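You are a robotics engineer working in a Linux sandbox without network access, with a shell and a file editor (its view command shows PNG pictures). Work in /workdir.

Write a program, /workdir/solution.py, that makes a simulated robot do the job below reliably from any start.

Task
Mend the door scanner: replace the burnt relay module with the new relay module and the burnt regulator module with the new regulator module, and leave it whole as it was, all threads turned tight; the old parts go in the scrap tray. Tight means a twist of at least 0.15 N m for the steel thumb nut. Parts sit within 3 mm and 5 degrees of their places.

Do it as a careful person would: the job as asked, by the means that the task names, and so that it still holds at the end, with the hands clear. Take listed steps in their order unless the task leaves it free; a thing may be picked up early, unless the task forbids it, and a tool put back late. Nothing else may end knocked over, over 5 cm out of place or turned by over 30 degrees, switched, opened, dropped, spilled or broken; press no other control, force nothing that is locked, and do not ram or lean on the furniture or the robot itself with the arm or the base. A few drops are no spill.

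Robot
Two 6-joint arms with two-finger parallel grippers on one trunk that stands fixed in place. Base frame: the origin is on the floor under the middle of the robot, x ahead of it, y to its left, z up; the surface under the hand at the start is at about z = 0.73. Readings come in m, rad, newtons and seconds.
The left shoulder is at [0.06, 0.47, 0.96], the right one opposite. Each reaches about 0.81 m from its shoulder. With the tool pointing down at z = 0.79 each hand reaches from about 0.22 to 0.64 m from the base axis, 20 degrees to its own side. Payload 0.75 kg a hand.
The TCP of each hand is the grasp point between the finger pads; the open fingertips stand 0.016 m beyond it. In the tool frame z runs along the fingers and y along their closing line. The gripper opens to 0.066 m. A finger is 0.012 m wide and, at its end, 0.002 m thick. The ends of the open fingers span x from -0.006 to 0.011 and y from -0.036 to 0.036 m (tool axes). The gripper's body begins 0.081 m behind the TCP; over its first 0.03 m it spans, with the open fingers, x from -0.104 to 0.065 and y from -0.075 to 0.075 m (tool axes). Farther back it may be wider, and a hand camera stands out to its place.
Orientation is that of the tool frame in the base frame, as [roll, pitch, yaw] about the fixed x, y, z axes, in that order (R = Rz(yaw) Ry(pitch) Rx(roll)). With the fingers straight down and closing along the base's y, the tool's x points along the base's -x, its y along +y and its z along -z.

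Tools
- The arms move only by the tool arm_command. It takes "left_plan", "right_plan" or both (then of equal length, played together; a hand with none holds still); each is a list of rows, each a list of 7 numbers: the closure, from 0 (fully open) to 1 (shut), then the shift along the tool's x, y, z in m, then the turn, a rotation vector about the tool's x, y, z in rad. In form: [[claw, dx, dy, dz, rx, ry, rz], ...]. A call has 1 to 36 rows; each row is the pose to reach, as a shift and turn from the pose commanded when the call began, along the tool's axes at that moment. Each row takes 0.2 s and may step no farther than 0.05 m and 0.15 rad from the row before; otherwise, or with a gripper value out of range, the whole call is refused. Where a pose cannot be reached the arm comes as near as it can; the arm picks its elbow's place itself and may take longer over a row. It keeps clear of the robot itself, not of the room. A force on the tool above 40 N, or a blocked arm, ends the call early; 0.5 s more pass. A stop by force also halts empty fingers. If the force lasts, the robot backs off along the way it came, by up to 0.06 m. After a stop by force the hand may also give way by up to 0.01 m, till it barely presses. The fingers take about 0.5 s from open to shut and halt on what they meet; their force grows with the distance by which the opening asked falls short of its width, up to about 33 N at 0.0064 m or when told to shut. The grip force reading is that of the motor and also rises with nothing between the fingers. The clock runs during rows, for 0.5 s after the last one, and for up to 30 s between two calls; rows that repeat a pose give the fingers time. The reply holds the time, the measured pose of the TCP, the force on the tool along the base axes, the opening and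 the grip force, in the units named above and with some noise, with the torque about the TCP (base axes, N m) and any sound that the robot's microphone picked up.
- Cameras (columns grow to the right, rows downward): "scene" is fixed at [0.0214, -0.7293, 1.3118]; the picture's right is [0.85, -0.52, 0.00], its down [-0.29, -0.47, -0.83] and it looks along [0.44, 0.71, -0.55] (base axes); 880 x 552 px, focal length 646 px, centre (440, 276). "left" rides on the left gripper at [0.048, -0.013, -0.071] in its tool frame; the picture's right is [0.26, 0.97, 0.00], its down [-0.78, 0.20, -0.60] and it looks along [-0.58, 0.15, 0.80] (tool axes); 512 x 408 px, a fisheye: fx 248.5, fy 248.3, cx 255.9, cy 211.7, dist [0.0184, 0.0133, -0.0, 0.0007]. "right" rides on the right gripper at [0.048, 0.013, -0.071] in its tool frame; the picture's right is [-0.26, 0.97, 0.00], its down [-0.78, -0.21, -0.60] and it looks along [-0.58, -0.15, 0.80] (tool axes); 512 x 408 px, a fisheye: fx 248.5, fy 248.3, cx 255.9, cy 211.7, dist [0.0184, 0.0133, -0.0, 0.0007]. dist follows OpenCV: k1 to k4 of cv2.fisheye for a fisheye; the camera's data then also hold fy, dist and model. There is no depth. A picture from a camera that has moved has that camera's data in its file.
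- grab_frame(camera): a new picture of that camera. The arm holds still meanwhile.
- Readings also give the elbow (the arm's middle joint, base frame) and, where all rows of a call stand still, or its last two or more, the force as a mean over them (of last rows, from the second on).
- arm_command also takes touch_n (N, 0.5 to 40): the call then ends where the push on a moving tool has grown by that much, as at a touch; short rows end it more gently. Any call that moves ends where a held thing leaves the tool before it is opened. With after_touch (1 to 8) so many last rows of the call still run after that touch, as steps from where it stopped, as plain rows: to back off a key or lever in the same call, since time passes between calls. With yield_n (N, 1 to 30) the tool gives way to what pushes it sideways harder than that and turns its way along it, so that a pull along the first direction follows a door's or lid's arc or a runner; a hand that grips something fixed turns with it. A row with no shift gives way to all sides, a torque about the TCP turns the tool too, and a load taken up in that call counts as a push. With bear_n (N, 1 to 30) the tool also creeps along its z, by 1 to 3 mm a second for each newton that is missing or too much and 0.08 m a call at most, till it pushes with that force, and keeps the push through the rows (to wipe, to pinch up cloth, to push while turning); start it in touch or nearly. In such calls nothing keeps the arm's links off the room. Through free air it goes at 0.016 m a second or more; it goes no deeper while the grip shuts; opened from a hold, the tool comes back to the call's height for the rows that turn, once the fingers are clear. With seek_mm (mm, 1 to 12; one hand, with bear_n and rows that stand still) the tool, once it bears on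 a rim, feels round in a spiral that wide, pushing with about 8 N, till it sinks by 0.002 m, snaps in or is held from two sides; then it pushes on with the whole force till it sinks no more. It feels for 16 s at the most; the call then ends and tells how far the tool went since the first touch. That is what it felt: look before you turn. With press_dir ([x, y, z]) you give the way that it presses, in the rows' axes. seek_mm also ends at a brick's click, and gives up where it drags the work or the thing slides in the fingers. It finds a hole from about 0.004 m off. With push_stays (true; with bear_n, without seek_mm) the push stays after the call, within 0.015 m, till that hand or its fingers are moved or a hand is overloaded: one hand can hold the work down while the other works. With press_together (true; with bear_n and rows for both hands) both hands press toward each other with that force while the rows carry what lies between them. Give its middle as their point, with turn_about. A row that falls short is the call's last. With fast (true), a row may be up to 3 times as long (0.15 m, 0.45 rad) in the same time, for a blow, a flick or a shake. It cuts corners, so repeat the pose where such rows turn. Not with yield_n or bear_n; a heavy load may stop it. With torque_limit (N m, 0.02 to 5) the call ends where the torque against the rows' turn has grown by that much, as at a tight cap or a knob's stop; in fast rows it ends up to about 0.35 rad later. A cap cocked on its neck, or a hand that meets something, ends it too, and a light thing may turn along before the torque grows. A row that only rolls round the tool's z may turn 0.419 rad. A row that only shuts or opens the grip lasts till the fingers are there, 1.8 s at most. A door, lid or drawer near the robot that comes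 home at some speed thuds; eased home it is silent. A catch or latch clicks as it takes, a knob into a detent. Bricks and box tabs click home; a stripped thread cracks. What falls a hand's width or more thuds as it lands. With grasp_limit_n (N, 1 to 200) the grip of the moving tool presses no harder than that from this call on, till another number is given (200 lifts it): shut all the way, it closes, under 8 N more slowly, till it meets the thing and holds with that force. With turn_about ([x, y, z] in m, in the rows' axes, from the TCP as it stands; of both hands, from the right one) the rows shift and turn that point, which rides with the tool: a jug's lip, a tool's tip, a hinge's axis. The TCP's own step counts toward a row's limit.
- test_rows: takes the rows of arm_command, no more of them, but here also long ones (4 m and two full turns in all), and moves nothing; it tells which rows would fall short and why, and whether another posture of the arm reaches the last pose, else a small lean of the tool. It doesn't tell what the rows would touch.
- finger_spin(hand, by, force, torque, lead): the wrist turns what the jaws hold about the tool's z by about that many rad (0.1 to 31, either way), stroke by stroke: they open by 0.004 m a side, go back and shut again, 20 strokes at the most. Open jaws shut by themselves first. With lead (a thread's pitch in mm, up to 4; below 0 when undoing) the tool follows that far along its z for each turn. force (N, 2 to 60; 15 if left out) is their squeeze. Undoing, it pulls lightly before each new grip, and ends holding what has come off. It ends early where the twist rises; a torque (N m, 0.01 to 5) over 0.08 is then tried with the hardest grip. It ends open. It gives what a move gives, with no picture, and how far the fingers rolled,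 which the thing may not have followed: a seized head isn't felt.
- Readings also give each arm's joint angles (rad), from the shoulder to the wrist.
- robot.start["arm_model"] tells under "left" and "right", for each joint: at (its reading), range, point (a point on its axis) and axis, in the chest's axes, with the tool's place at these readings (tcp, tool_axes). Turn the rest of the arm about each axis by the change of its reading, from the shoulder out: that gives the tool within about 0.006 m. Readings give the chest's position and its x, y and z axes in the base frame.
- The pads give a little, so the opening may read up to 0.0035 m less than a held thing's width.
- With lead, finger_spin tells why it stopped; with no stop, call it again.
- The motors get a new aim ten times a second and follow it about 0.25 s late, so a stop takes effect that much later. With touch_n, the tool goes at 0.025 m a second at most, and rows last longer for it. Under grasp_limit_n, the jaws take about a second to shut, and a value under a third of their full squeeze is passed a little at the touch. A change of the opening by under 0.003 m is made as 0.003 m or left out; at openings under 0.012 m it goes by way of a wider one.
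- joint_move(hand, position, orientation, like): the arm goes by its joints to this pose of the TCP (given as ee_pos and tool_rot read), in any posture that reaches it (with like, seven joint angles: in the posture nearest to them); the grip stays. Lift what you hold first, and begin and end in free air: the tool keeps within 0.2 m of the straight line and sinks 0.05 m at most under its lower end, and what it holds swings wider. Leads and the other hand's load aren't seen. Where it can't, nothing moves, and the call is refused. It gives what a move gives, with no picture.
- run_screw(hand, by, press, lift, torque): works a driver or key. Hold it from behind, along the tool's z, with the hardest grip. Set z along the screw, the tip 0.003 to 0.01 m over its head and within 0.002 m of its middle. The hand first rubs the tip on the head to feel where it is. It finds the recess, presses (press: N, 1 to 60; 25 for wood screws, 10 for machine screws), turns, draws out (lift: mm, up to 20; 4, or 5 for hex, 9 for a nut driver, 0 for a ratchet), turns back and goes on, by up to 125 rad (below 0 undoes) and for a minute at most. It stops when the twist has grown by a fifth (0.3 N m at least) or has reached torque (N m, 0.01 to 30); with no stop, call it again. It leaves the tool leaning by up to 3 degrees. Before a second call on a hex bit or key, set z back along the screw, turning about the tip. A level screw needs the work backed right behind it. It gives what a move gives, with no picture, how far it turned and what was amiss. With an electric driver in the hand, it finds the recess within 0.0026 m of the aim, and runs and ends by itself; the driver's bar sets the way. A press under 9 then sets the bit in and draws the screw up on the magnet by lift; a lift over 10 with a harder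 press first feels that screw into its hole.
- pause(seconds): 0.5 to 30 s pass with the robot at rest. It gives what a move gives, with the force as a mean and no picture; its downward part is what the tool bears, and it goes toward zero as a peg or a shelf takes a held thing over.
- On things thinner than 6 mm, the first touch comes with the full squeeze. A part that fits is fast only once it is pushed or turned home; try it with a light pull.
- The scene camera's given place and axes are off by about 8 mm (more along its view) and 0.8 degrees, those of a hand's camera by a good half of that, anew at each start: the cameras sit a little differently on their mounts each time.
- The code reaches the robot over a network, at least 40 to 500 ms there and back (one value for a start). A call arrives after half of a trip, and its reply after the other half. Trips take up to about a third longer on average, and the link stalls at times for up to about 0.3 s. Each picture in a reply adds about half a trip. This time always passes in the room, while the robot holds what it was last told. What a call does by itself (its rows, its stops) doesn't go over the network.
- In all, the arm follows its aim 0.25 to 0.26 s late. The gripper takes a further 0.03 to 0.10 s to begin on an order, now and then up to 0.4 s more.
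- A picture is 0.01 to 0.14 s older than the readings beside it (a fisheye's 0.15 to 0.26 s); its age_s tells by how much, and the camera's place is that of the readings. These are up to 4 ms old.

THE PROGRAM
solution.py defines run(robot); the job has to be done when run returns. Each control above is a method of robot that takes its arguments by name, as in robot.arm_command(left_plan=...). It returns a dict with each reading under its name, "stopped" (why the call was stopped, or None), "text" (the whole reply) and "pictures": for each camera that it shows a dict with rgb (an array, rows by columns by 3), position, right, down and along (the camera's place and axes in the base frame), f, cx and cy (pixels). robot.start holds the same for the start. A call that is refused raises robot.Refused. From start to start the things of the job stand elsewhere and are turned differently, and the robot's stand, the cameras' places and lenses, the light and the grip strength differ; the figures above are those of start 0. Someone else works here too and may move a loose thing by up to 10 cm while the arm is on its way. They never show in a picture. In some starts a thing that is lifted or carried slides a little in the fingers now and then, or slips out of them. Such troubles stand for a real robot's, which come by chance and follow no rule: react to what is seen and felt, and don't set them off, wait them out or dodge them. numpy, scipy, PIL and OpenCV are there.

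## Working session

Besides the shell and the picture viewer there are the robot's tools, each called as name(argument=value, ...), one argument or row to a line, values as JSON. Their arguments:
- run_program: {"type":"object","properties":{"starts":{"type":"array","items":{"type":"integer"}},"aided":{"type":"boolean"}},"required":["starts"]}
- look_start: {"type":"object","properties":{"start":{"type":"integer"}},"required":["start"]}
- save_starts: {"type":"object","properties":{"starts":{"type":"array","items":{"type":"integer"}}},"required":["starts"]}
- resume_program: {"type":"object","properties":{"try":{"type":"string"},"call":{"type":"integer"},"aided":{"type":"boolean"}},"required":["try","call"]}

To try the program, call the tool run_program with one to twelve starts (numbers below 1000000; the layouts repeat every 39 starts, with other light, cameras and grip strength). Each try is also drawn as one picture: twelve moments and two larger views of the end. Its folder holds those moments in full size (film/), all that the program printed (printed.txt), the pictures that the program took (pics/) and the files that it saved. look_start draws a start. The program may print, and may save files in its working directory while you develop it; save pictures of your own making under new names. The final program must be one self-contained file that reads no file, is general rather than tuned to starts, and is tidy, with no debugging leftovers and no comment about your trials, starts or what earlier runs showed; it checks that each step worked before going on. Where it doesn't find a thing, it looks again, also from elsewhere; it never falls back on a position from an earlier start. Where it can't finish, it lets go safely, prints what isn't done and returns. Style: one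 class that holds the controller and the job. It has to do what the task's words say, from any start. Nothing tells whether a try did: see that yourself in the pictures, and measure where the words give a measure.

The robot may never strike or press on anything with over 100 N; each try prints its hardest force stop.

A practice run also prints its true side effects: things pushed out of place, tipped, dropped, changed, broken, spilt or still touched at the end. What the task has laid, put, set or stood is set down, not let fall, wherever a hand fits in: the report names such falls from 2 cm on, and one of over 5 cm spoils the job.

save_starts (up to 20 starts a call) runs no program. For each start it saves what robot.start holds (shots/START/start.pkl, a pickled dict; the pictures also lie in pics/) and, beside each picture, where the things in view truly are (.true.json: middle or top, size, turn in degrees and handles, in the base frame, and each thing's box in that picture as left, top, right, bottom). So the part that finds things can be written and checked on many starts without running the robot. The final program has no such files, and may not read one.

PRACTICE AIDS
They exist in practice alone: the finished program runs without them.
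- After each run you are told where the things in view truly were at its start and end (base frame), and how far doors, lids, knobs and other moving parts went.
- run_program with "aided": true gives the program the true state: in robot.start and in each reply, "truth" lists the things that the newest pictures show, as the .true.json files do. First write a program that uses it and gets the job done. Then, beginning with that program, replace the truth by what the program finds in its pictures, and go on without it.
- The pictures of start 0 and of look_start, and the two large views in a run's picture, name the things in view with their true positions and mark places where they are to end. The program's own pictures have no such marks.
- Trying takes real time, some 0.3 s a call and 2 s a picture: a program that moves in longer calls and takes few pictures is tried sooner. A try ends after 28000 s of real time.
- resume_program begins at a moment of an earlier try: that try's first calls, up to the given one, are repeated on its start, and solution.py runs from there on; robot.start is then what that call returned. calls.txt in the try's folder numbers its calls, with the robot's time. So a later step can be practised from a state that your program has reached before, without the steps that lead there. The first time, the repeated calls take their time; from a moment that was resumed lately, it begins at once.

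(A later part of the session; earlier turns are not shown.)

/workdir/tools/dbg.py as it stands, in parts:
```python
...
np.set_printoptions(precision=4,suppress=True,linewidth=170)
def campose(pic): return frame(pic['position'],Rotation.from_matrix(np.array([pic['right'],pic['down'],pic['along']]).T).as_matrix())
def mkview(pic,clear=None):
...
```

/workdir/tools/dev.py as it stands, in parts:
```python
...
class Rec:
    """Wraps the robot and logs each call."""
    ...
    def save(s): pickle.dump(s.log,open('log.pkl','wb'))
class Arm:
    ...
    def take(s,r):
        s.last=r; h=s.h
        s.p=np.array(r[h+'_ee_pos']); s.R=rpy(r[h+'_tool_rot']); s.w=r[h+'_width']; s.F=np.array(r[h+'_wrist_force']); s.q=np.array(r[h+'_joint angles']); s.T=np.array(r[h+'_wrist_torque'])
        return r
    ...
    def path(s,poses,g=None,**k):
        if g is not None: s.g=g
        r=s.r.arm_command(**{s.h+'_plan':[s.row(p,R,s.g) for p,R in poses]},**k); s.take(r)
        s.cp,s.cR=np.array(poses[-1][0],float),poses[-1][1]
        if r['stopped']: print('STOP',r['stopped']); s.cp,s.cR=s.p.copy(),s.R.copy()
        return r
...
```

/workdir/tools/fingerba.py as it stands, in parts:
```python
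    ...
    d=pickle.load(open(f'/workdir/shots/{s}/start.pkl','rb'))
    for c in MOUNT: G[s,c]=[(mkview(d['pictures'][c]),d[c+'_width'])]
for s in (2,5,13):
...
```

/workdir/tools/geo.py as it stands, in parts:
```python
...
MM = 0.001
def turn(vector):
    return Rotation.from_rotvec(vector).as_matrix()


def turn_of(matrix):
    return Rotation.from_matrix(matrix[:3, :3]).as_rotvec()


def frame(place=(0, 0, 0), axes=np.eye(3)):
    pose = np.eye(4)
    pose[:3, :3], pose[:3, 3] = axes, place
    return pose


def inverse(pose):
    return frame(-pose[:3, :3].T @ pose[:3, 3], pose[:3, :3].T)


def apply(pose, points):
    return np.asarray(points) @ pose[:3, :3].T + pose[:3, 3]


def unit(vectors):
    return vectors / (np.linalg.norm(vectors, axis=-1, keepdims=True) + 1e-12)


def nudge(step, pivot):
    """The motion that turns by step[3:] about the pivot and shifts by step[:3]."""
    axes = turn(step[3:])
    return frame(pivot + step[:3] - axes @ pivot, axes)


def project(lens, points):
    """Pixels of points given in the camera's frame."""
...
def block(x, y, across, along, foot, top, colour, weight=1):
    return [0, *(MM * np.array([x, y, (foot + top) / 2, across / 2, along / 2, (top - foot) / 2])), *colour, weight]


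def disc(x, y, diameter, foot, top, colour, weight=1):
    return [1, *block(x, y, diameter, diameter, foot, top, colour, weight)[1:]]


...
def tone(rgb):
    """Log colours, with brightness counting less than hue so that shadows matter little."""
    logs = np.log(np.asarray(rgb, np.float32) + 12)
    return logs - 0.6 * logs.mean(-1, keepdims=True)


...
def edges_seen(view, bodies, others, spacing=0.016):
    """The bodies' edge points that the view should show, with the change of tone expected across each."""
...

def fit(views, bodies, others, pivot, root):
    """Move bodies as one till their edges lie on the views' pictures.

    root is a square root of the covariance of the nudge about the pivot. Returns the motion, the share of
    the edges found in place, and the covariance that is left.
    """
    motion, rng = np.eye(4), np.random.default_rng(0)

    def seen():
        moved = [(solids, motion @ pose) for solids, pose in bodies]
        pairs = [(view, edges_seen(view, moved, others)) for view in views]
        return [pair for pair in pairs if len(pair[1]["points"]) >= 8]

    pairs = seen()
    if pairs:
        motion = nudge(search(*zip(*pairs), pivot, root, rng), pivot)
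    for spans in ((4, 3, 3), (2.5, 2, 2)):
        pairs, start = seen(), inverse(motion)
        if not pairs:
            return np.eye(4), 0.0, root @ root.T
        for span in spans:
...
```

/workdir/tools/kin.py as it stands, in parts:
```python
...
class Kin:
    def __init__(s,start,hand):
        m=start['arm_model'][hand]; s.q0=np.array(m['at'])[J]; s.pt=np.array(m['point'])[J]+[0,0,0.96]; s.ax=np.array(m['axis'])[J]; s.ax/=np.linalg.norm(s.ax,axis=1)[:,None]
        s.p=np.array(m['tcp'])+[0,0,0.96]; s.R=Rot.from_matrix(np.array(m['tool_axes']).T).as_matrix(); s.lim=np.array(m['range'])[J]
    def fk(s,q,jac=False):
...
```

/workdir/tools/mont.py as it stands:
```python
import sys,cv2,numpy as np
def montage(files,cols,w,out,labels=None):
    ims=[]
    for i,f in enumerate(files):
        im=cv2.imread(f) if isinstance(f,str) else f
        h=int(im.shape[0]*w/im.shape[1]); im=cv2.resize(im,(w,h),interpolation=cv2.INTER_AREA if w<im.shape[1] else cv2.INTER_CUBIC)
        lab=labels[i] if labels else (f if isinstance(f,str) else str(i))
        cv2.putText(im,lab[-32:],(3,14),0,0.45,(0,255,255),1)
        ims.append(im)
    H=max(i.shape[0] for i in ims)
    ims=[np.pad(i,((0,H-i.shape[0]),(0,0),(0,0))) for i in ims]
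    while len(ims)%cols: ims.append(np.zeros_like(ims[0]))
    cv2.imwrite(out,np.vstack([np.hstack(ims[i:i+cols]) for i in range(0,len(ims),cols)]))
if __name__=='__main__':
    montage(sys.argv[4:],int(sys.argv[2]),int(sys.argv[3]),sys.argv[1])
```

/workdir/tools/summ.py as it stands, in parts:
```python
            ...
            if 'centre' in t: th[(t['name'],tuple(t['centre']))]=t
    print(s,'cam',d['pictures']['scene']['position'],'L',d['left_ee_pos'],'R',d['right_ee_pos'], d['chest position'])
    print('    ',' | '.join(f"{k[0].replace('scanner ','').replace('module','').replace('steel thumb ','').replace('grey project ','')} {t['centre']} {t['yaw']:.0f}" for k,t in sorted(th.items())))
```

View /workdir/view/m1.png

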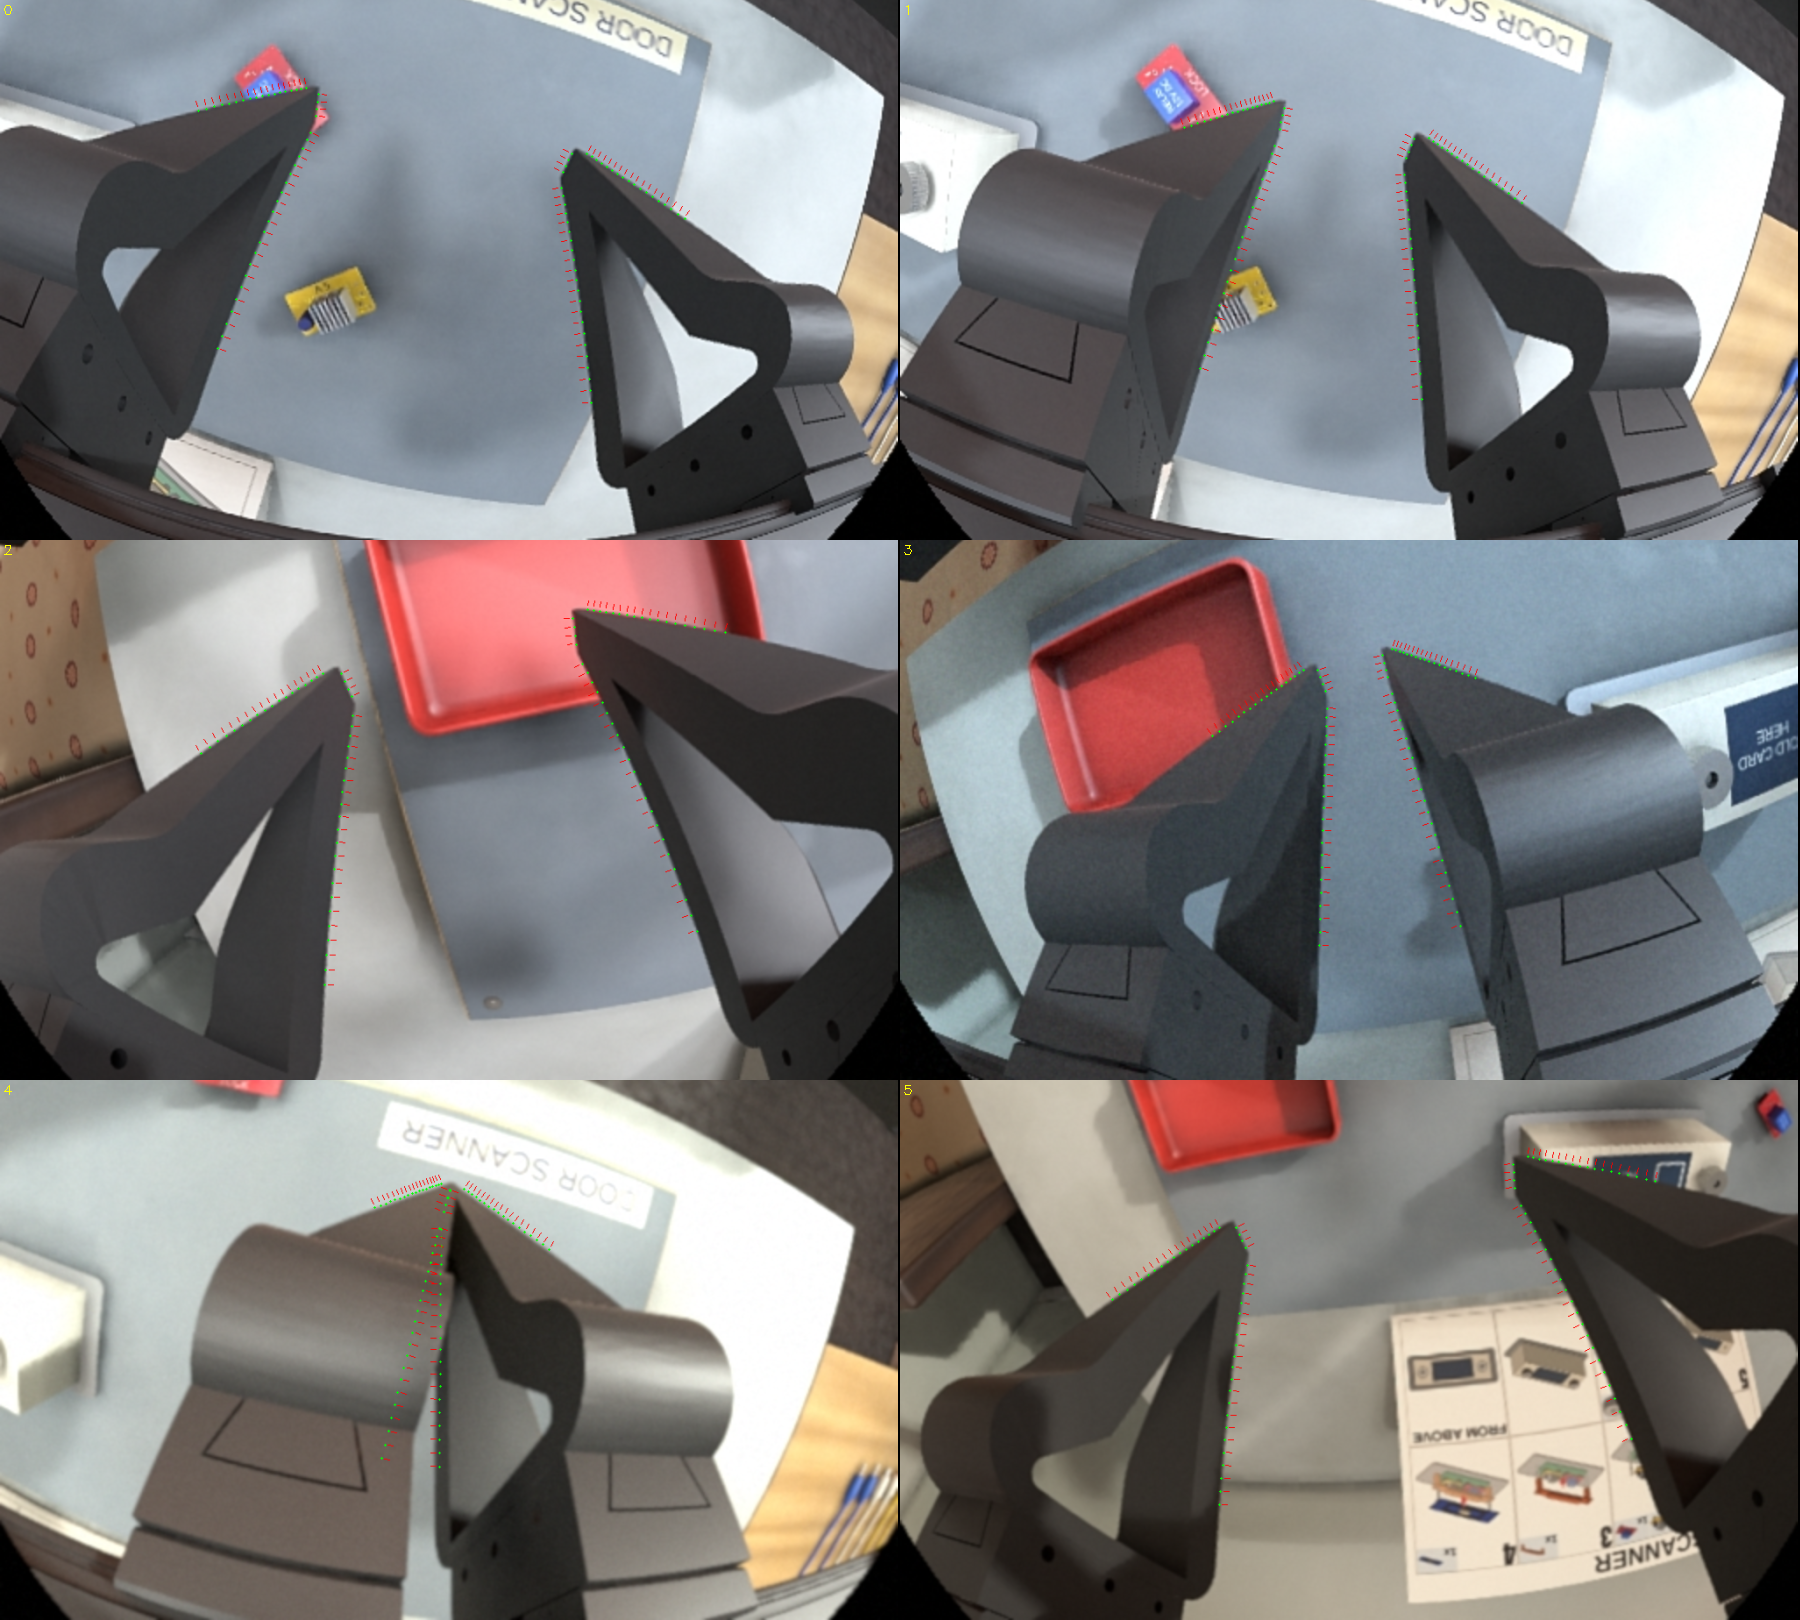

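```bash
cd /workdir && python3 - <<'E'
s=open('tools/geo.py').read()
s=s.replace('''def fit(views, bodies, others, pivot, root):
    """Move bodies as one till their edges lie on the views' pictures.

    root is a square root of the covariance of the nudge about the pivot. Returns the motion, the share of
    the edges found in place, and the covariance that is left.
    """
    motion, rng = np.eye(4), np.random.default_rng(0)

    def seen():
        moved = [(solids, motion @ pose) for solids, pose in bodies]
        pairs = [(view, edges_seen(view, moved, others)) for view in views]
        return [pair for pair in pairs if len(pair[1]["points"]) >= 8]
''','''def edges_of(bodies, others=()):
    """What fit needs to know of bodies that move as one among others."""
    return lambda view, motion: edges_seen(view, [(solids, motion @ pose) for solids, pose in bodies], list(others))


def fit(views, model, pivot, root):
    """Move a model till its edges lie on the views' pictures.

    root is a square root of the covariance of the nudge about the pivot. Returns the motion, the share of
    the edges found in place, and the covariance that is left.
    """
    motion, rng = np.eye(4), np.random.default_rng(0)

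    def seen():
        pairs = [(view, model(view, motion)) for view in views]
        return [pair for pair in pairs if len(pair[1]["points"]) >= 8]
''')
open('tools/geo.py','w').write(s)
E
cat > tools/ctl.py <<'E'
from types import SimpleNamespace
from geo import *

UP = np.array([0.0, 0.0, 1.0])
DOWN = np.diag([-1.0, 1.0, -1.0])
JOINTS = [0, 1, 3, 4, 5, 6]
OPEN = 0.066
MOUNTS = {"left": frame((0.048, -0.0128, -0.0708), turn((-0.544, -0.4188, 1.2642))),
          "right": frame((0.048, 0.0128, -0.0708), turn((-0.4485, -0.5824, 1.7594)))}
FINGER_EDGES = MM * np.array([[(6, 0.1, 16.4), (0.4, 0, 16.2)], [(-2.7, 0.3, 13.1), (-21.2, 5.4, -38.9)],
                              [(16.4, 18, -23.1), (8.8, 2.8, 13.7)]])
FINGER_HULLS = [MM * np.array([(9, 0, 17), (9, 2, 17), (-2, 0, 17), (-25, 6, -50), (19, 23, -35), (19, 4, -35)]),
                MM * np.array([(x, y, z) for x, z in ((18, -24), (25, -33), (24, -46), (10, -78), (-24, -78), (-24, -50))
                               for y in (3, 30)])]
SPREAD = np.array([0.01] * 3 + [0.004, 0.004, 0.05] + [0.02] * 3 + [0.04] * 3 + [0.02] * 4 + [0.004, 0.003, 0.005] + [0.005] * 3)
WOBBLE = np.array([0.0004] * 3 + [0.003] * 3)


def difference(goal, pose):
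    """The shift and turn, in the outer frame's axes, that lead from a pose to a goal."""
    return np.r_[goal[:3, 3] - pose[:3, 3], turn_of(goal[:3, :3] @ pose[:3, :3].T)]


def moved(pose, shift=(0, 0, 0), twist=(0, 0, 0)):
    return nudge(np.r_[shift, twist], pose[:3, 3]) @ pose


def forward(arm, angles):
    """The tool's pose at these joint angles, and its Jacobian."""
    motion, axes, points = np.eye(4), [], []
    for axis, point, axes_turned in zip(arm.axes, arm.points, turn(arm.axes * (angles - arm.rest)[:, None])):
        axes.append(motion[:3, :3] @ axis)
        points.append(apply(motion, point))
        motion = motion @ frame(point - axes_turned @ point, axes_turned)
    pose = motion @ arm.tool
    return pose, np.c_[np.cross(axes, pose[:3, 3] - points), axes].T


def solve(arm, goal, angles):
    """Joint angles near the given ones that bring the tool nearest to a goal."""
    for _ in range(40):
        pose, slope = forward(arm, angles)
        step = np.linalg.solve(slope.T @ slope + 1e-5 * np.eye(6), slope.T @ difference(goal, pose))
        angles = angles + step * min(1, 0.4 / (np.abs(step).max() + 1e-12))
        angles[2] = max(angles[2], 0.22)
        if np.abs(step).max() < 1e-5:
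            break
    return angles


def true_pose(arm, angles, errors):
    """The tool's pose in the job's frame, given the errors of the stand and of the joints' zeros and their sag."""
    pose, slope = forward(arm, angles)
    lever = slope[2] + np.cross(slope[3:].T, -0.1 * pose[:3, 2])[:, 2]
    sag = np.r_[0, errors[12:16] * lever[1:5], 0]
    return nudge(errors[:6], np.array([0.45, 0, 0.78])) @ forward(arm, angles + errors[6:12] + sag)[0]


def mount(hand, errors):
    return moved(MOUNTS[hand.name], errors[16:19], errors[19:22])


def finger_edges(width):
    """What fit needs to know of the fingers' outline, in the tool's frame."""
    def model(view, motion):
        points, tangents = [], []
        for side in (1, -1):
            for (first, last), count in zip(FINGER_EDGES * [1, side, 1] + [0, side * width / 2, 0], (5, 22, 18)):
                points.append(np.linspace(first, last, count))
                tangents.append(np.tile(side * unit(first - last), (count, 1)))
        into = inverse(view.pose) @ motion
        points, tangents = np.vstack(points), np.vstack(tangents)
        along = project(view.lens, apply(into, points + MM * tangents)) - project(view.lens, apply(into, points))
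        change = np.tile(tone([130, 135, 140]) - tone([45, 45, 45]), (len(points), 1))
        return dict(points=apply(motion, points), normals=unit(along[:, ::-1] * [1, -1]), change=change,
                    weights=np.ones(len(points)))
    return model


class Control:
    def __init__(self, robot):
        self.robot = robot
        self.hands = [self.new_hand(name) for name in ("left", "right")]
        self.read(robot.start)
        for hand in self.hands:
            hand.command = hand.reading

    # Readings and calibration

    def new_hand(self, name):
        start = self.robot.start
        model, chest = start["arm_model"][name], frame(start["chest position"], np.array(start["chest axes"]).T)
        tool = frame(model["tcp"], Rotation.from_matrix(np.array(model["tool_axes"]).T).as_matrix())
        arm = SimpleNamespace(rest=np.array(model["at"])[JOINTS], limits=np.array(model["range"])[JOINTS],
                              points=apply(chest, np.array(model["point"])[JOINTS]), tool=chest @ tool,
                              axes=unit(np.array(model["axis"])[JOINTS] @ chest[:3, :3].T))
        return SimpleNamespace(name=name, arm=arm, errors=np.zeros(22), doubt=np.diag(SPREAD ** 2), closure=0.0,
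                               side=np.sign(arm.points[0, 1]))

    def read(self, reply):
        for hand in self.hands:
            place, angles, joints, force, torque, hand.width = (reply[f"{hand.name}_{key}"] for key in (
                "ee_pos", "tool_rot", "joint angles", "wrist_force", "wrist_torque", "width"))
            hand.reading = frame(place, Rotation.from_euler("xyz", angles).as_matrix())
            hand.force, hand.torque = np.array(reply.get(f"{hand.name}_mean force", force)), np.array(torque)
            hand.angles = self.refined(hand, hand.reading, np.array(joints)[JOINTS])
        self.reply = reply
        return reply

    @staticmethod
    def refined(hand, reading, angles):
        """Joint angles that agree best with both the joints' and the tool's readings."""
        pose, slope = forward(hand.arm, angles)
        weights = np.array([100, 100, 100, 2, 2, 2])
        return angles + np.linalg.solve((slope.T * weights) @ slope + 0.3 * np.eye(6),
                                        (slope.T * weights) @ difference(reading, pose))

    def pose(self, hand):
        return true_pose(hand.arm, hand.angles, hand.errors)

    def view_of(self, picture, hand=None):
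        axes = Rotation.from_matrix(np.array([picture["right"], picture["down"], picture["along"]]).T).as_matrix()
        rgb = picture["rgb"].astype(np.float32)
        view = SimpleNamespace(rgb=rgb, lens=picture, pose=frame(picture["position"], axes),
                               clear=np.pad(np.ones((len(rgb) - 8, rgb.shape[1] - 8), np.uint8), 4))
        if hand:
            view.angles = self.refined(hand, view.pose @ inverse(MOUNTS[hand.name]), hand.angles)
            view.tool = true_pose(hand.arm, view.angles, hand.errors)
            view.pose = view.tool @ mount(hand, hand.errors)
            rows, columns = np.indices(view.clear.shape)
            view.clear[np.hypot(columns - picture["cx"], rows - picture["cy"]) > 1.09 * picture["f"]] = 0
            for side in (1, -1):
                for hull in FINGER_HULLS:
                    corners = apply(inverse(mount(hand, hand.errors)), (hull + [0, hand.width / 2, 0]) * [1, side, 1])
                    dense = np.linspace(corners[:, None], corners[None], 6).reshape(-1, 3)
                    shape = cv2.convexHull(project(picture, dense).round().astype(np.int32))
                    cv2.fillConvexPoly(view.clear, shape, 0)
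                    cv2.polylines(view.clear, [shape], True, 0, 5)
        return view

    def look(self, hand):
        return self.view_of(self.robot.grab_frame(camera=hand.name)["pictures"][hand.name], hand)

    def learn(self, hand, view, camera, model, wobble, least):
        """Correct the hand's errors so that camera(errors) lays the model's edges on the view's picture."""
        view.pose = camera(hand.errors)
        slope = np.array([difference(camera(hand.errors + step), view.pose) for step in 1e-5 * np.eye(22)]).T / 1e-5
        spread = slope @ hand.doubt @ slope.T + np.diag(wobble ** 2)
        motion, share, left = fit([view], model, view.pose[:3, 3], np.linalg.cholesky(spread))
        if share >= least:
            gain = hand.doubt @ slope.T @ np.linalg.inv(spread)
            hand.errors = hand.errors + gain @ difference(inverse(motion) @ view.pose, view.pose)
            hand.doubt = hand.doubt - gain @ (spread - left) @ gain.T
            view.pose = inverse(motion) @ view.pose
        return share

    def learn_fingers(self, hand, view):
        return self.learn(hand, view, lambda errors: mount(hand, errors), finger_edges(hand.width), 0.2 * WOBBLE, 0.6)

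    def learn_place(self, hand, view, bodies, others=()):
        share = self.learn(hand, view, lambda errors: true_pose(hand.arm, view.angles, errors) @ mount(hand, errors),
                           edges_of(bodies, others), WOBBLE, 0.35)
        view.tool = view.pose @ inverse(mount(hand, hand.errors))
        return share

    # Motion

    def angles_for(self, hand, goal, angles=None):
        """The joint readings at which the tool truly has this pose."""
        angles = hand.angles if angles is None else angles
        for _ in range(3):
            told = forward(hand.arm, angles)[0]
            aim = goal @ inverse(true_pose(hand.arm, angles, hand.errors)) @ told
            angles = solve(hand.arm, aim, angles)
        return angles

    def told(self, hand, goal):
        return forward(hand.arm, self.angles_for(hand, goal))[0]

    def send(self, hand, commands, **options):
        """Run the hand through these commanded poses, a row each."""
        steps = [inverse(hand.command) @ command for command in commands]
        rows = [[float(value) for value in (hand.closure, *step[:3, 3], *turn_of(step))] for step in steps]
        reply = self.read(self.robot.arm_command(**{f"{hand.name}_plan": rows}, **options))
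        hand.command = hand.reading if reply["stopped"] else commands[-1]
        return reply

    def glide(self, hand, command, pace=0.03, rests=0, **options):
        step = difference(command, hand.command)
        count = int(max(np.linalg.norm(step[:3]) / pace, np.linalg.norm(step[3:]) / 0.14)) + 1
        commands = [moved(hand.command, *np.split(step * share, 2)) for share in np.arange(1, count + 1) / count]
        commands += [command] * rests
        for first in range(0, len(commands), 36):
            reply = self.send(hand, commands[first:first + 36], **options)
            if reply["stopped"]:
                break
        return reply

    def go(self, hand, goal, **options):
        return self.glide(hand, self.told(hand, goal), **options)

    def jump(self, hand, goal):
        angles = self.angles_for(hand, goal)
        command = forward(hand.arm, angles)[0]
        self.read(self.robot.joint_move(hand=hand.name, position=command[:3, 3].tolist(), like=np.insert(angles, 2, 0).tolist(),
                                        orientation=Rotation.from_matrix(command[:3, :3]).as_euler("xyz").tolist()))
        hand.command = command

    def settle(self, hand, goal, near=0.001, tries=8):
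        angles = self.angles_for(hand, goal)
        target = forward(hand.arm, angles)[0]
        self.glide(hand, moved(target, 0.003 * UP))
        for n in range(tries):
            miss = difference(target, hand.reading)
            if np.linalg.norm(miss[:2]) < near and abs(miss[2]) < 2 * near:
                break
            self.glide(hand, moved(hand.command, miss[:3], miss[3:]))
        print("settled", n, np.round(difference(target, hand.reading) * 1e3, 1))

    def grip(self, hand, width, **options):
        hand.closure = float(np.clip(1 - width / OPEN, 0, 1))
        return self.send(hand, [hand.command] * 2, **options)
E
cat > tools/parts.py <<'E'
from geo import *
WHITE,NAVY,STEEL=(215,215,205),(35,60,100),(130,130,135)
COVER=np.array([block(0,0,58,170,0,54,WHITE),block(0,0,44,90,54,54.1,NAVY)])
PLATE=np.array([block(0,0,76,196,0,6,(160,170,190))])
NUT=np.array([disc(0,0,22,0,14,STEEL,0.3),disc(0,0,5.5,14,14.1,(50,50,50))])
E
cat > solution.py <<'E'
import sys,pickle; sys.path.insert(0,'/workdir/tools')
from dev import Rec
from ctl import *
from parts import *
def run(robot):
    robot=Rec(robot); C=Control(robot)
    try: job(C,robot)
    finally: robot.save(); pickle.dump(C.hands,open('hands.pkl','wb'))
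def brief(r,h): print('   ',' | '.join(l for l in r['text'].split('\n') if not l.startswith(('chest','left_' if h=='right' else 'right_')) and 'elbow' not in l and 'allow' not in l))
def tr(C,*names):
    r=C.robot.grab_frame(camera='scene'); print('   truth',[(t['name'],t.get('centre'),t.get('yaw'),t.get('tilt')) for t in r['truth'] if any(n in t['name'] for n in names)])
def Rz(a): return turn([0,0,a])
def job(C,robot):
    L,H=C.hands
    S=frame([0.4183,-0.115,0.741])
    for h in C.hands: print('fingers',C.learn_fingers(h,C.view_of(robot.start['pictures'][h.name],h)),h.errors[16:])
    C.go(L,frame([0.33,0.25,1.0],DOWN))
    B=[(PLATE,S),(COVER,S@frame([0,0,.006]))]+[(NUT,S@frame([0,y*.066,.060])) for y in (-1,1)]
    for yaw,dz in ((-1,.18),(0,.14),(1.2,.14)):
        C.go(H,frame(apply(S,[0,0,dz]),Rz(yaw)@DOWN),rests=1); v=C.look(H); print('place',C.learn_place(H,v,B))
    for y in (-1,1):
        n=apply(S,[0,y*.066,.060]); R=Rz(0.8)@DOWN
        H.closure=0.4
        C.go(H,frame(n+[0,0,.055],R),rests=1); v=C.look(H); print('place',C.learn_place(H,v,B))
        C.settle(H,frame(n+[0,0,.038],R)); C.settle(H,frame(n+[0,0,.0195],R)); C.look(H)
        brief(C.grip(H,0),'right'); C.look(H)
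        for k in range(4):
            r=C.read(robot.finger_spin(hand='right',by=-12,force=30,lead=-1.0)); brief(r,'right'); C.look(H); tr(C,'nut')
            if 'off' in r['text']: break
        return
E
```

```text
(no output)
```

run_program(
  starts=[2],
  aided=true,
)

```text
start 2: the program ran to its end; ended at 230 s after 29 calls; force stops 0; side effects: door nut1 is still touched; picture: runs/007_start2/film.png
truly, at the start (base frame, m): scanner cover middle [0.418, -0.115, 0.774], turned -90.0 degrees; new relay module middle [0.392, 0.037, 0.753], turned 49.0 degrees; new regulator module middle [0.341, 0.181, 0.753], turned 126.0 degrees; steel thumb nut middle [0.418, -0.049, 0.808], turned -90.0 degrees; steel thumb nut middle [0.418, -0.181, 0.808], turned -90.0 degrees; door scrap top [0.329, -0.415, 0.745], turned -90.0 degrees; scanner back plate middle [0.418, -0.115, 0.776], turned -90.0 degrees; scrap tray middle [0.329, -0.415, 0.755], turned -90.0 degrees; grey project board middle [0.406, -0.115, 0.735], turned -90.0 degrees; leaflet middle [0.682, -0.102, 0.863], turned -91.0 degrees
truly, at the end (base frame, m): scanner cover middle [0.415, -0.118, 0.774], turned -93.0 degrees; new relay module middle [0.392, 0.037, 0.753], turned 49.0 degrees; new regulator module middle [0.341, 0.181, 0.753], turned 126.0 degrees; steel thumb nut middle [0.418, -0.053, 0.808], turned -93.0 degrees; steel thumb nut middle [0.411, -0.184, 0.811], turned -52.0 degrees; door scrap top [0.329, -0.415, 0.745], turned -90.0 degrees; scanner back plate middle [0.415, -0.118, 0.776], turned -93.0 degrees; grey project board middle [0.406, -0.115, 0.735], turned -90.0 degrees; scrap tray middle [0.329, -0.415, 0.755], turned -90.0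 degrees; leaflet middle [0.682, -0.102, 0.863], turned -91.0 degrees
1836
place 0.6213887580946054
settled 1 [ 0.6 -0.4  0.3  1.7  5.4  2.4]
settled 2 [ 0.6  0.5  1.8  1.2 -2.8  2.1]
    time_s: 17.3 | right_ee_pos: [0.4186, -0.1794, 0.8177] | right_tool_rot: [-3.126, 0.0, -2.286] | right_wrist_force: [-0.5, -0.3, 2.8] | right_mean force: [-0.34, -0.35, 2.69] | right_wrist_torque: [0.03, 0.01, 0.08] | right_width: 0.0216 | right_grip_force: 33.0 | right_joint angles: [0.688, 0.562, 0.0, 1.588, -0.019, 0.99, -0.159]
    time_s: 99.7 | right_ee_pos: [0.4104, -0.1809, 0.8179] | right_tool_rot: [3.11, -0.008, 0.109] | right_wrist_force: [0.2, -0.5, 0.0] | right_mean force: [-0.63, -0.83, 0.06] | right_wrist_torque: [-0.01, 0.01, 0.04] | right_width: 0.0659 | right_grip_force: 0.1 | right_joint angles: [0.703, 0.55, 0.0, 1.614, -0.038, 0.99, -2.524] | fingers rolled: -11.868 | strokes: 5
   truth [('steel thumb nut', [0.418, -0.049, 0.808], -91.0, 0), ('steel thumb nut', [0.417, -0.181, 0.81], -141.0, 0)]
    time_s: 170.6 | right_ee_pos: [0.4144, -0.1816, 0.819] | right_tool_rot: [3.116, 0.0, 0.246] | right_wrist_force: [3.0, 1.3, -0.1] | right_mean force: [1.69, 1.51, 0.03] | right_wrist_torque: [-0.12, 0.06, 0.03] | right_width: 0.0659 | right_grip_force: 0.0 | right_joint angles: [0.693, 0.553, 0.0, 1.599, -0.028, 1.0, -2.679] | fingers rolled: -5.428 | strokes: 5
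   truth [('steel thumb nut', [0.418, -0.053, 0.808], -93.0, 0), ('steel thumb nut', [0.412, -0.184, 0.81], 122.0, 0)]
    time_s: 227.7 | right_ee_pos: [0.4113, -0.178, 0.8337] | right_tool_rot: [-3.128, 0.0, -2.744] | right_wrist_force: [-3.3, -2.8, 2.6] | right_mean force: [-2.43, -2.32, 1.95] | right_wrist_torque: [-0.01, 0.01, 0.01] | right_width: 0.0 | right_grip_force: 23.1 | right_joint angles: [0.7, 0.524, 0.0, 1.595, -0.016, 1.026, 0.309] | fingers rolled: -3.142 | strokes: 2 | stopped: the grip shut on nothing
   truth [('steel thumb nut', [0.418, -0.053, 0.808], -93.0, 0), ('steel thumb nut', [0.411, -0.184, 0.811], -52.0, 0)]
    time_s: 230.1 | right_ee_pos: [0.4113, -0.178, 0.8337] | right_tool_rot: [-3.128, 0.0, -2.744] | right_wrist_force: [-2.7, -2.8, 4.7] | right_mean force: [-3.01, -2.9, 3.61] | right_wrist_torque: [0.04, -0.03, -0.01] | right_width: 0.0 | right_grip_force: 22.8 | right_joint angles: [0.7, 0.524, 0.0, 1.595, -0.016, 1.026, 0.309] | fingers rolled: 0.0 | strokes: 0 | stopped: the jaws are shut, and hold nothing
   truth [('steel thumb nut', [0.418, -0.053, 0.808], -93.0, 0), ('steel thumb nut', [0.411, -0.184, 0.811], -52.0, 0)]
```

```bash
cd /workdir; head -8 runs/007_start2/printed.txt; cat runs/007_start2/calls.txt | tr '\n' ';'; python3 tools/mont.py view/m1.png 3 640 $(ls runs/007_start2/pics/*right.png | tail -6) runs/007_start2/film/{05,08,11}*.png
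```

```text
fingers 0.9381190580626328 [ 0.001  -0.0023 -0.0079 -0.0043 -0.0048  0.0049]
fingers 0.9778445237212711 [ 0.0042 -0.0009 -0.0058  0.0003 -0.0001 -0.0027]
place 0.8318687132408003
place 0.745861812284664
place 0.9206702417611836
place 0.6213887580946054
settled 1 [ 0.6 -0.4  0.3  1.7  5.4  2.4]
settled 2 [ 0.6  0.5  1.8  1.2 -2.8  2.1]
1 2.3 s arm_command;2 4.7 s arm_command;3 4.8 s grab_frame;4 7.4 s arm_command;5 7.5 s grab_frame;6 10.2 s arm_command;7 10.3 s grab_frame;8 11.8 s arm_command;9 11.8 s grab_frame;10 12.7 s arm_command;11 13.5 s arm_command;12 14.3 s arm_command;13 15.1 s arm_command;14 15.9 s arm_command;15 16.0 s grab_frame;16 17.3 s arm_command;17 17.4 s grab_frame;18 99.7 s finger_spin;19 99.8 s grab_frame;20 99.9 s grab_frame;21 170.6 s finger_spin;22 170.7 s grab_frame;23 170.9 s grab_frame;24 227.7 s finger_spin;25 227.8 s grab_frame;26 227.9 s grab_frame;27 230.1 s finger_spin;28 230.2 s grab_frame;29 230.3 s grab_frame;
```

View /workdir/view/m1.png

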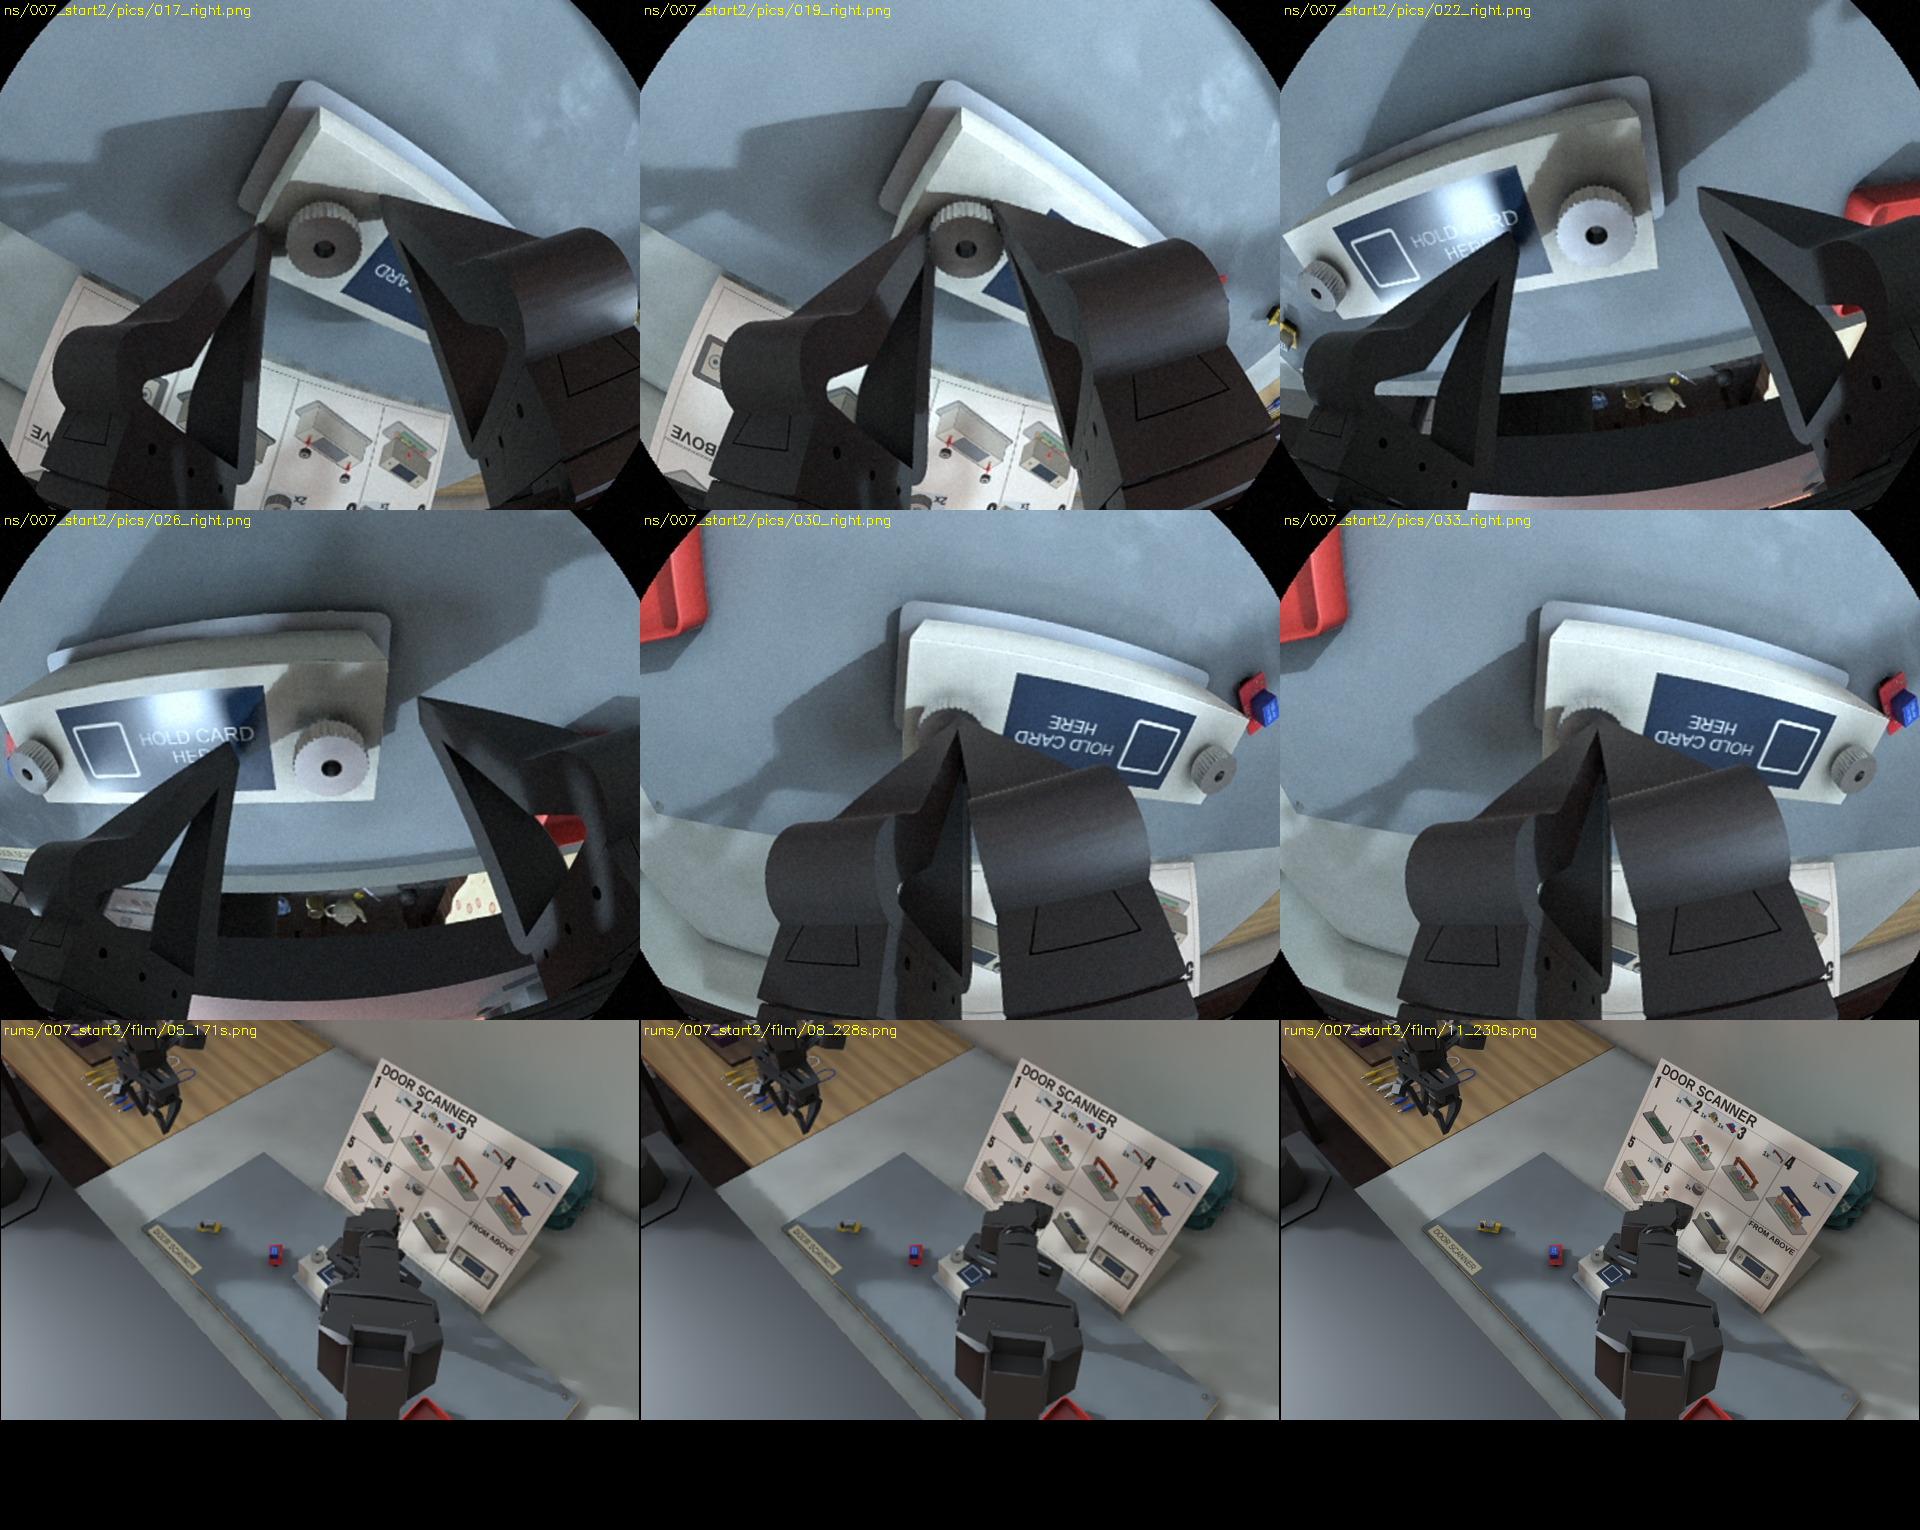

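```bash
cd /workdir
cat > tools/ex.py <<'E'
import sys,pickle; sys.path.insert(0,'/workdir/tools')
from dev import Rec
from ctl import *
from parts import *
def brief(r,h): print('   ',' | '.join(l.replace(h+'_','') for l in r['text'].split('\n') if not l.startswith(('chest','left_' if h=='right' else 'right_')) and 'elbow' not in l and 'allow' not in l))
def tr(r,*names): print('   truth',[(t['name'],t.get('centre'),t.get('yaw'),t.get('tilt')) for t in r['truth'] if any(n in t['name'] for n in names)])
def last(C): return C.robot.log[-1][2]
def Rz(a): return turn([0,0,a])
def wrap(job,resume=None):
    def run(robot):
        robot=Rec(robot); C=Control(robot)
        if resume:
            for h,o in zip(C.hands,pickle.load(open(resume,'rb'))): h.errors,h.doubt,h.closure,h.command=o.errors,o.doubt,o.closure,o.command
        try: job(C,robot)
        finally: robot.save(); pickle.dump(C.hands,open('hands.pkl','wb'))
    return run
def roll(C,H,by,before=0,**k):
    n=int(abs(by)/0.41)+1
    rows=[[H.closure,0,0,0,0,0,0]]*before+[[H.closure,0,0,0,0,0,by*i/n] for i in range(1,n+1)]
    r=C.read(C.robot.arm_command(**{H.name+'_plan':rows},**k)); H.command=H.command@frame(axes=Rz(by)); return r
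E
cat > solution.py <<'E'
import sys; sys.path.insert(0,'/workdir/tools')
from ex import *
def job(C,robot):
    L,H=C.hands
    S=frame([0.4183,-0.115,0.741])
    for h in C.hands: print('fingers',C.learn_fingers(h,C.view_of(robot.start['pictures'][h.name],h)),h.errors[16:])
    C.go(L,frame([0.33,0.25,1.0],DOWN))
    B=[(PLATE,S),(COVER,S@frame([0,0,.006]))]+[(NUT,S@frame([0,y*.066,.060])) for y in (-1,1)]
    for yaw,dz in ((-1,.18),(0,.14),(1.2,.14)):
        C.go(H,frame(apply(S,[0,0,dz]),Rz(yaw)@DOWN),rests=1); v=C.look(H); print('place',C.learn_place(H,v,B))
    for y in (-1,):
        n=apply(S,[0,y*.066,.060]); R=Rz(0.7)@DOWN
        H.closure=0.45
        C.go(H,frame(n+[0,0,.055],R),rests=1); v=C.look(H); print('place',C.learn_place(H,v,B))
        C.settle(H,frame(n+[0,0,.038],R)); C.settle(H,frame(n+[0,0,.0195],R))
        brief(roll(C,H,2.8-H.angles[5]),'right')
        for k in range(14):
            print('stroke',k)
            brief(C.grip(H,0),'right')
            brief(roll(C,H,-5.6),'right'); C.look(H); tr(last(C),'nut','plate')
            if k>=5:
                z=H.reading[2,3]; c=H.command
                brief(C.glide(H,moved(c,[0,0,.016]),rests=2),'right');  C.look(H); tr(last(C),'nut','plate')
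                t=[t for t in last(C)['truth'] if 'plate' in t['name']][0]
                if H.reading[2,3]-z>0.006 and t['tilt']==0 and t['centre'][2]<0.777: print('off'); break
                C.glide(H,moved(c,[0,0,-0.002]))
                H.command=H.command
            C.grip(H,0.034); roll(C,H,5.6); C.glide(H,moved(H.command,[0,0,.0009 if k<5 else .0029]))
        brief(C.glide(H,moved(H.command,[0,0,.02]),rests=2),'right');  C.look(H); tr(last(C),'nut','plate')
run=wrap(job)
E
```

```text
(no output)
```

run_program(
  starts=[2],
  aided=true,
)

```text
start 2: the program ran to its end; ended at 157 s after 119 calls; force stops 0; side effects: none; picture: runs/008_start2/film.png
truly, at the start (base frame, m): scanner cover middle [0.418, -0.115, 0.774], turned -90.0 degrees; new relay module middle [0.392, 0.037, 0.753], turned 49.0 degrees; new regulator module middle [0.341, 0.181, 0.753], turned 126.0 degrees; steel thumb nut middle [0.418, -0.049, 0.808], turned -90.0 degrees; steel thumb nut middle [0.418, -0.181, 0.808], turned -90.0 degrees; door scrap top [0.329, -0.415, 0.745], turned -90.0 degrees; scanner back plate middle [0.418, -0.115, 0.776], turned -90.0 degrees; scrap tray middle [0.329, -0.415, 0.755], turned -90.0 degrees; grey project board middle [0.406, -0.115, 0.735], turned -90.0 degrees; leaflet middle [0.682, -0.102, 0.863], turned -91.0 degrees
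truly, at the end (base frame, m): scanner cover middle [0.42, -0.133, 0.774], turned -96.0 degrees; new relay module middle [0.392, 0.037, 0.753], turned 49.0 degrees; new regulator module middle [0.341, 0.181, 0.753], turned 126.0 degrees; steel thumb nut middle [0.427, -0.067, 0.808], turned -96.0 degrees; steel thumb nut middle [0.413, -0.198, 0.811], turned -31.0 degrees; door scrap top [0.329, -0.415, 0.745], turned -90.0 degrees; scanner back plate middle [0.42, -0.133, 0.776], turned -96.0 degrees; grey project board middle [0.406, -0.115, 0.735], turned -90.0 degrees; leaflet middle [0.682, -0.102, 0.863], turned -91.0 degrees; scrap tray middle [0.329, -0.415, 0.755], turned -90.0 degrees
.134, -0.015, 0.089] | wrist_force: [0.7, 0.2, -0.3] | wrist_torque: [-0.01, 0.06, -0.03] | width: 0.0 | grip_force: 25.7 | joint angles: [0.703, 0.531, 0.0, 1.583, -0.003, 1.012, -2.525]
   truth [('steel thumb nut', [0.427, -0.067, 0.808], -96.0, 0), ('steel thumb nut', [0.413, -0.198, 0.811], -31.0, 0), ('scanner back plate', [0.42, -0.133, 0.776], -96.0, 0)]
    time_s: 143.4 | ee_pos: [0.41, -0.1732, 0.8395] | tool_rot: [3.135, 0.004, 0.101] | wrist_force: [0.3, 0.1, -4.3] | mean force: [0.44, 0.06, -3.35] | wrist_torque: [0.12, -0.16, -0.03] | width: 0.0 | grip_force: 25.4 | joint angles: [0.705, 0.522, 0.0, 1.576, -0.003, 1.049, -2.538]
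   truth [('steel thumb nut', [0.427, -0.067, 0.808], -96.0, 0), ('steel thumb nut', [0.413, -0.198, 0.811], -31.0, 0), ('scanner back plate', [0.42, -0.133, 0.776], -96.0, 0)]
stroke 11
    time_s: 151.0 | ee_pos: [0.4142, -0.1698, 0.8344] | tool_rot: [3.136, -0.019, 0.791] | wrist_force: [-1.8, -1.5, -0.5] | mean force: [-0.79, -0.94, -0.49] | wrist_torque: [0.07, -0.14, 0.0] | width: 0.0 | grip_force: 26.0 | joint angles: [0.705, 0.531, 0.0, 1.581, -0.003, 1.011, 3.058]
    time_s: 154.4 | ee_pos: [0.4137, -0.1697, 0.8345] | tool_rot: [-3.133, -0.016, 0.101] | wrist_force: [-0.2, -0.7, -0.9] | wrist_torque: [0.09, -0.11, 0.01] | width: 0.0 | grip_force: 25.6 | joint angles: [0.705, 0.531, 0.0, 1.581, -0.002, 1.012, -2.538]
   truth [('steel thumb nut', [0.427, -0.067, 0.808], -96.0, 0), ('steel thumb nut', [0.413, -0.198, 0.811], -31.0, 0), ('scanner back plate', [0.42, -0.133, 0.776], -96.0, 0)]
    time_s: 155.7 | ee_pos: [0.4103, -0.1727, 0.8418] | tool_rot: [3.138, 0.003, 0.103] | wrist_force: [0.4, 0.7, -2.4] | mean force: [0.13, 0.32, -3.65] | wrist_torque: [0.1, -0.11, 0.01] | width: 0.0 | grip_force: 25.6 | joint angles: [0.703, 0.518, 0.0, 1.574, -0.002, 1.054, -2.541]
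   truth [('steel thumb nut', [0.427, -0.067, 0.808], -96.0, 0), ('steel thumb nut', [0.413, -0.198, 0.811], -31.0, 0), ('scanner back plate', [0.42, -0.133, 0.776], -96.0, 0)]
off
    time_s: 157.0 | ee_pos: [0.4104, -0.1725, 0.8613] | tool_rot: [3.138, 0.003, 0.103] | wrist_force: [0.3, -0.3, -3.8] | mean force: [-0.18, 0.03, -3.37] | wrist_torque: [0.08, -0.11, 0.03] | width: 0.0 | grip_force: 25.8 | joint angles: [0.705, 0.489, 0.0, 1.553, -0.002, 1.103, -2.541]
   truth [('steel thumb nut', [0.427, -0.067, 0.808], -96.0, 0), ('steel thumb nut', [0.413, -0.198, 0.811], -31.0, 0), ('scanner back plate', [0.42, -0.133, 0.776], -96.0, 0)]
```

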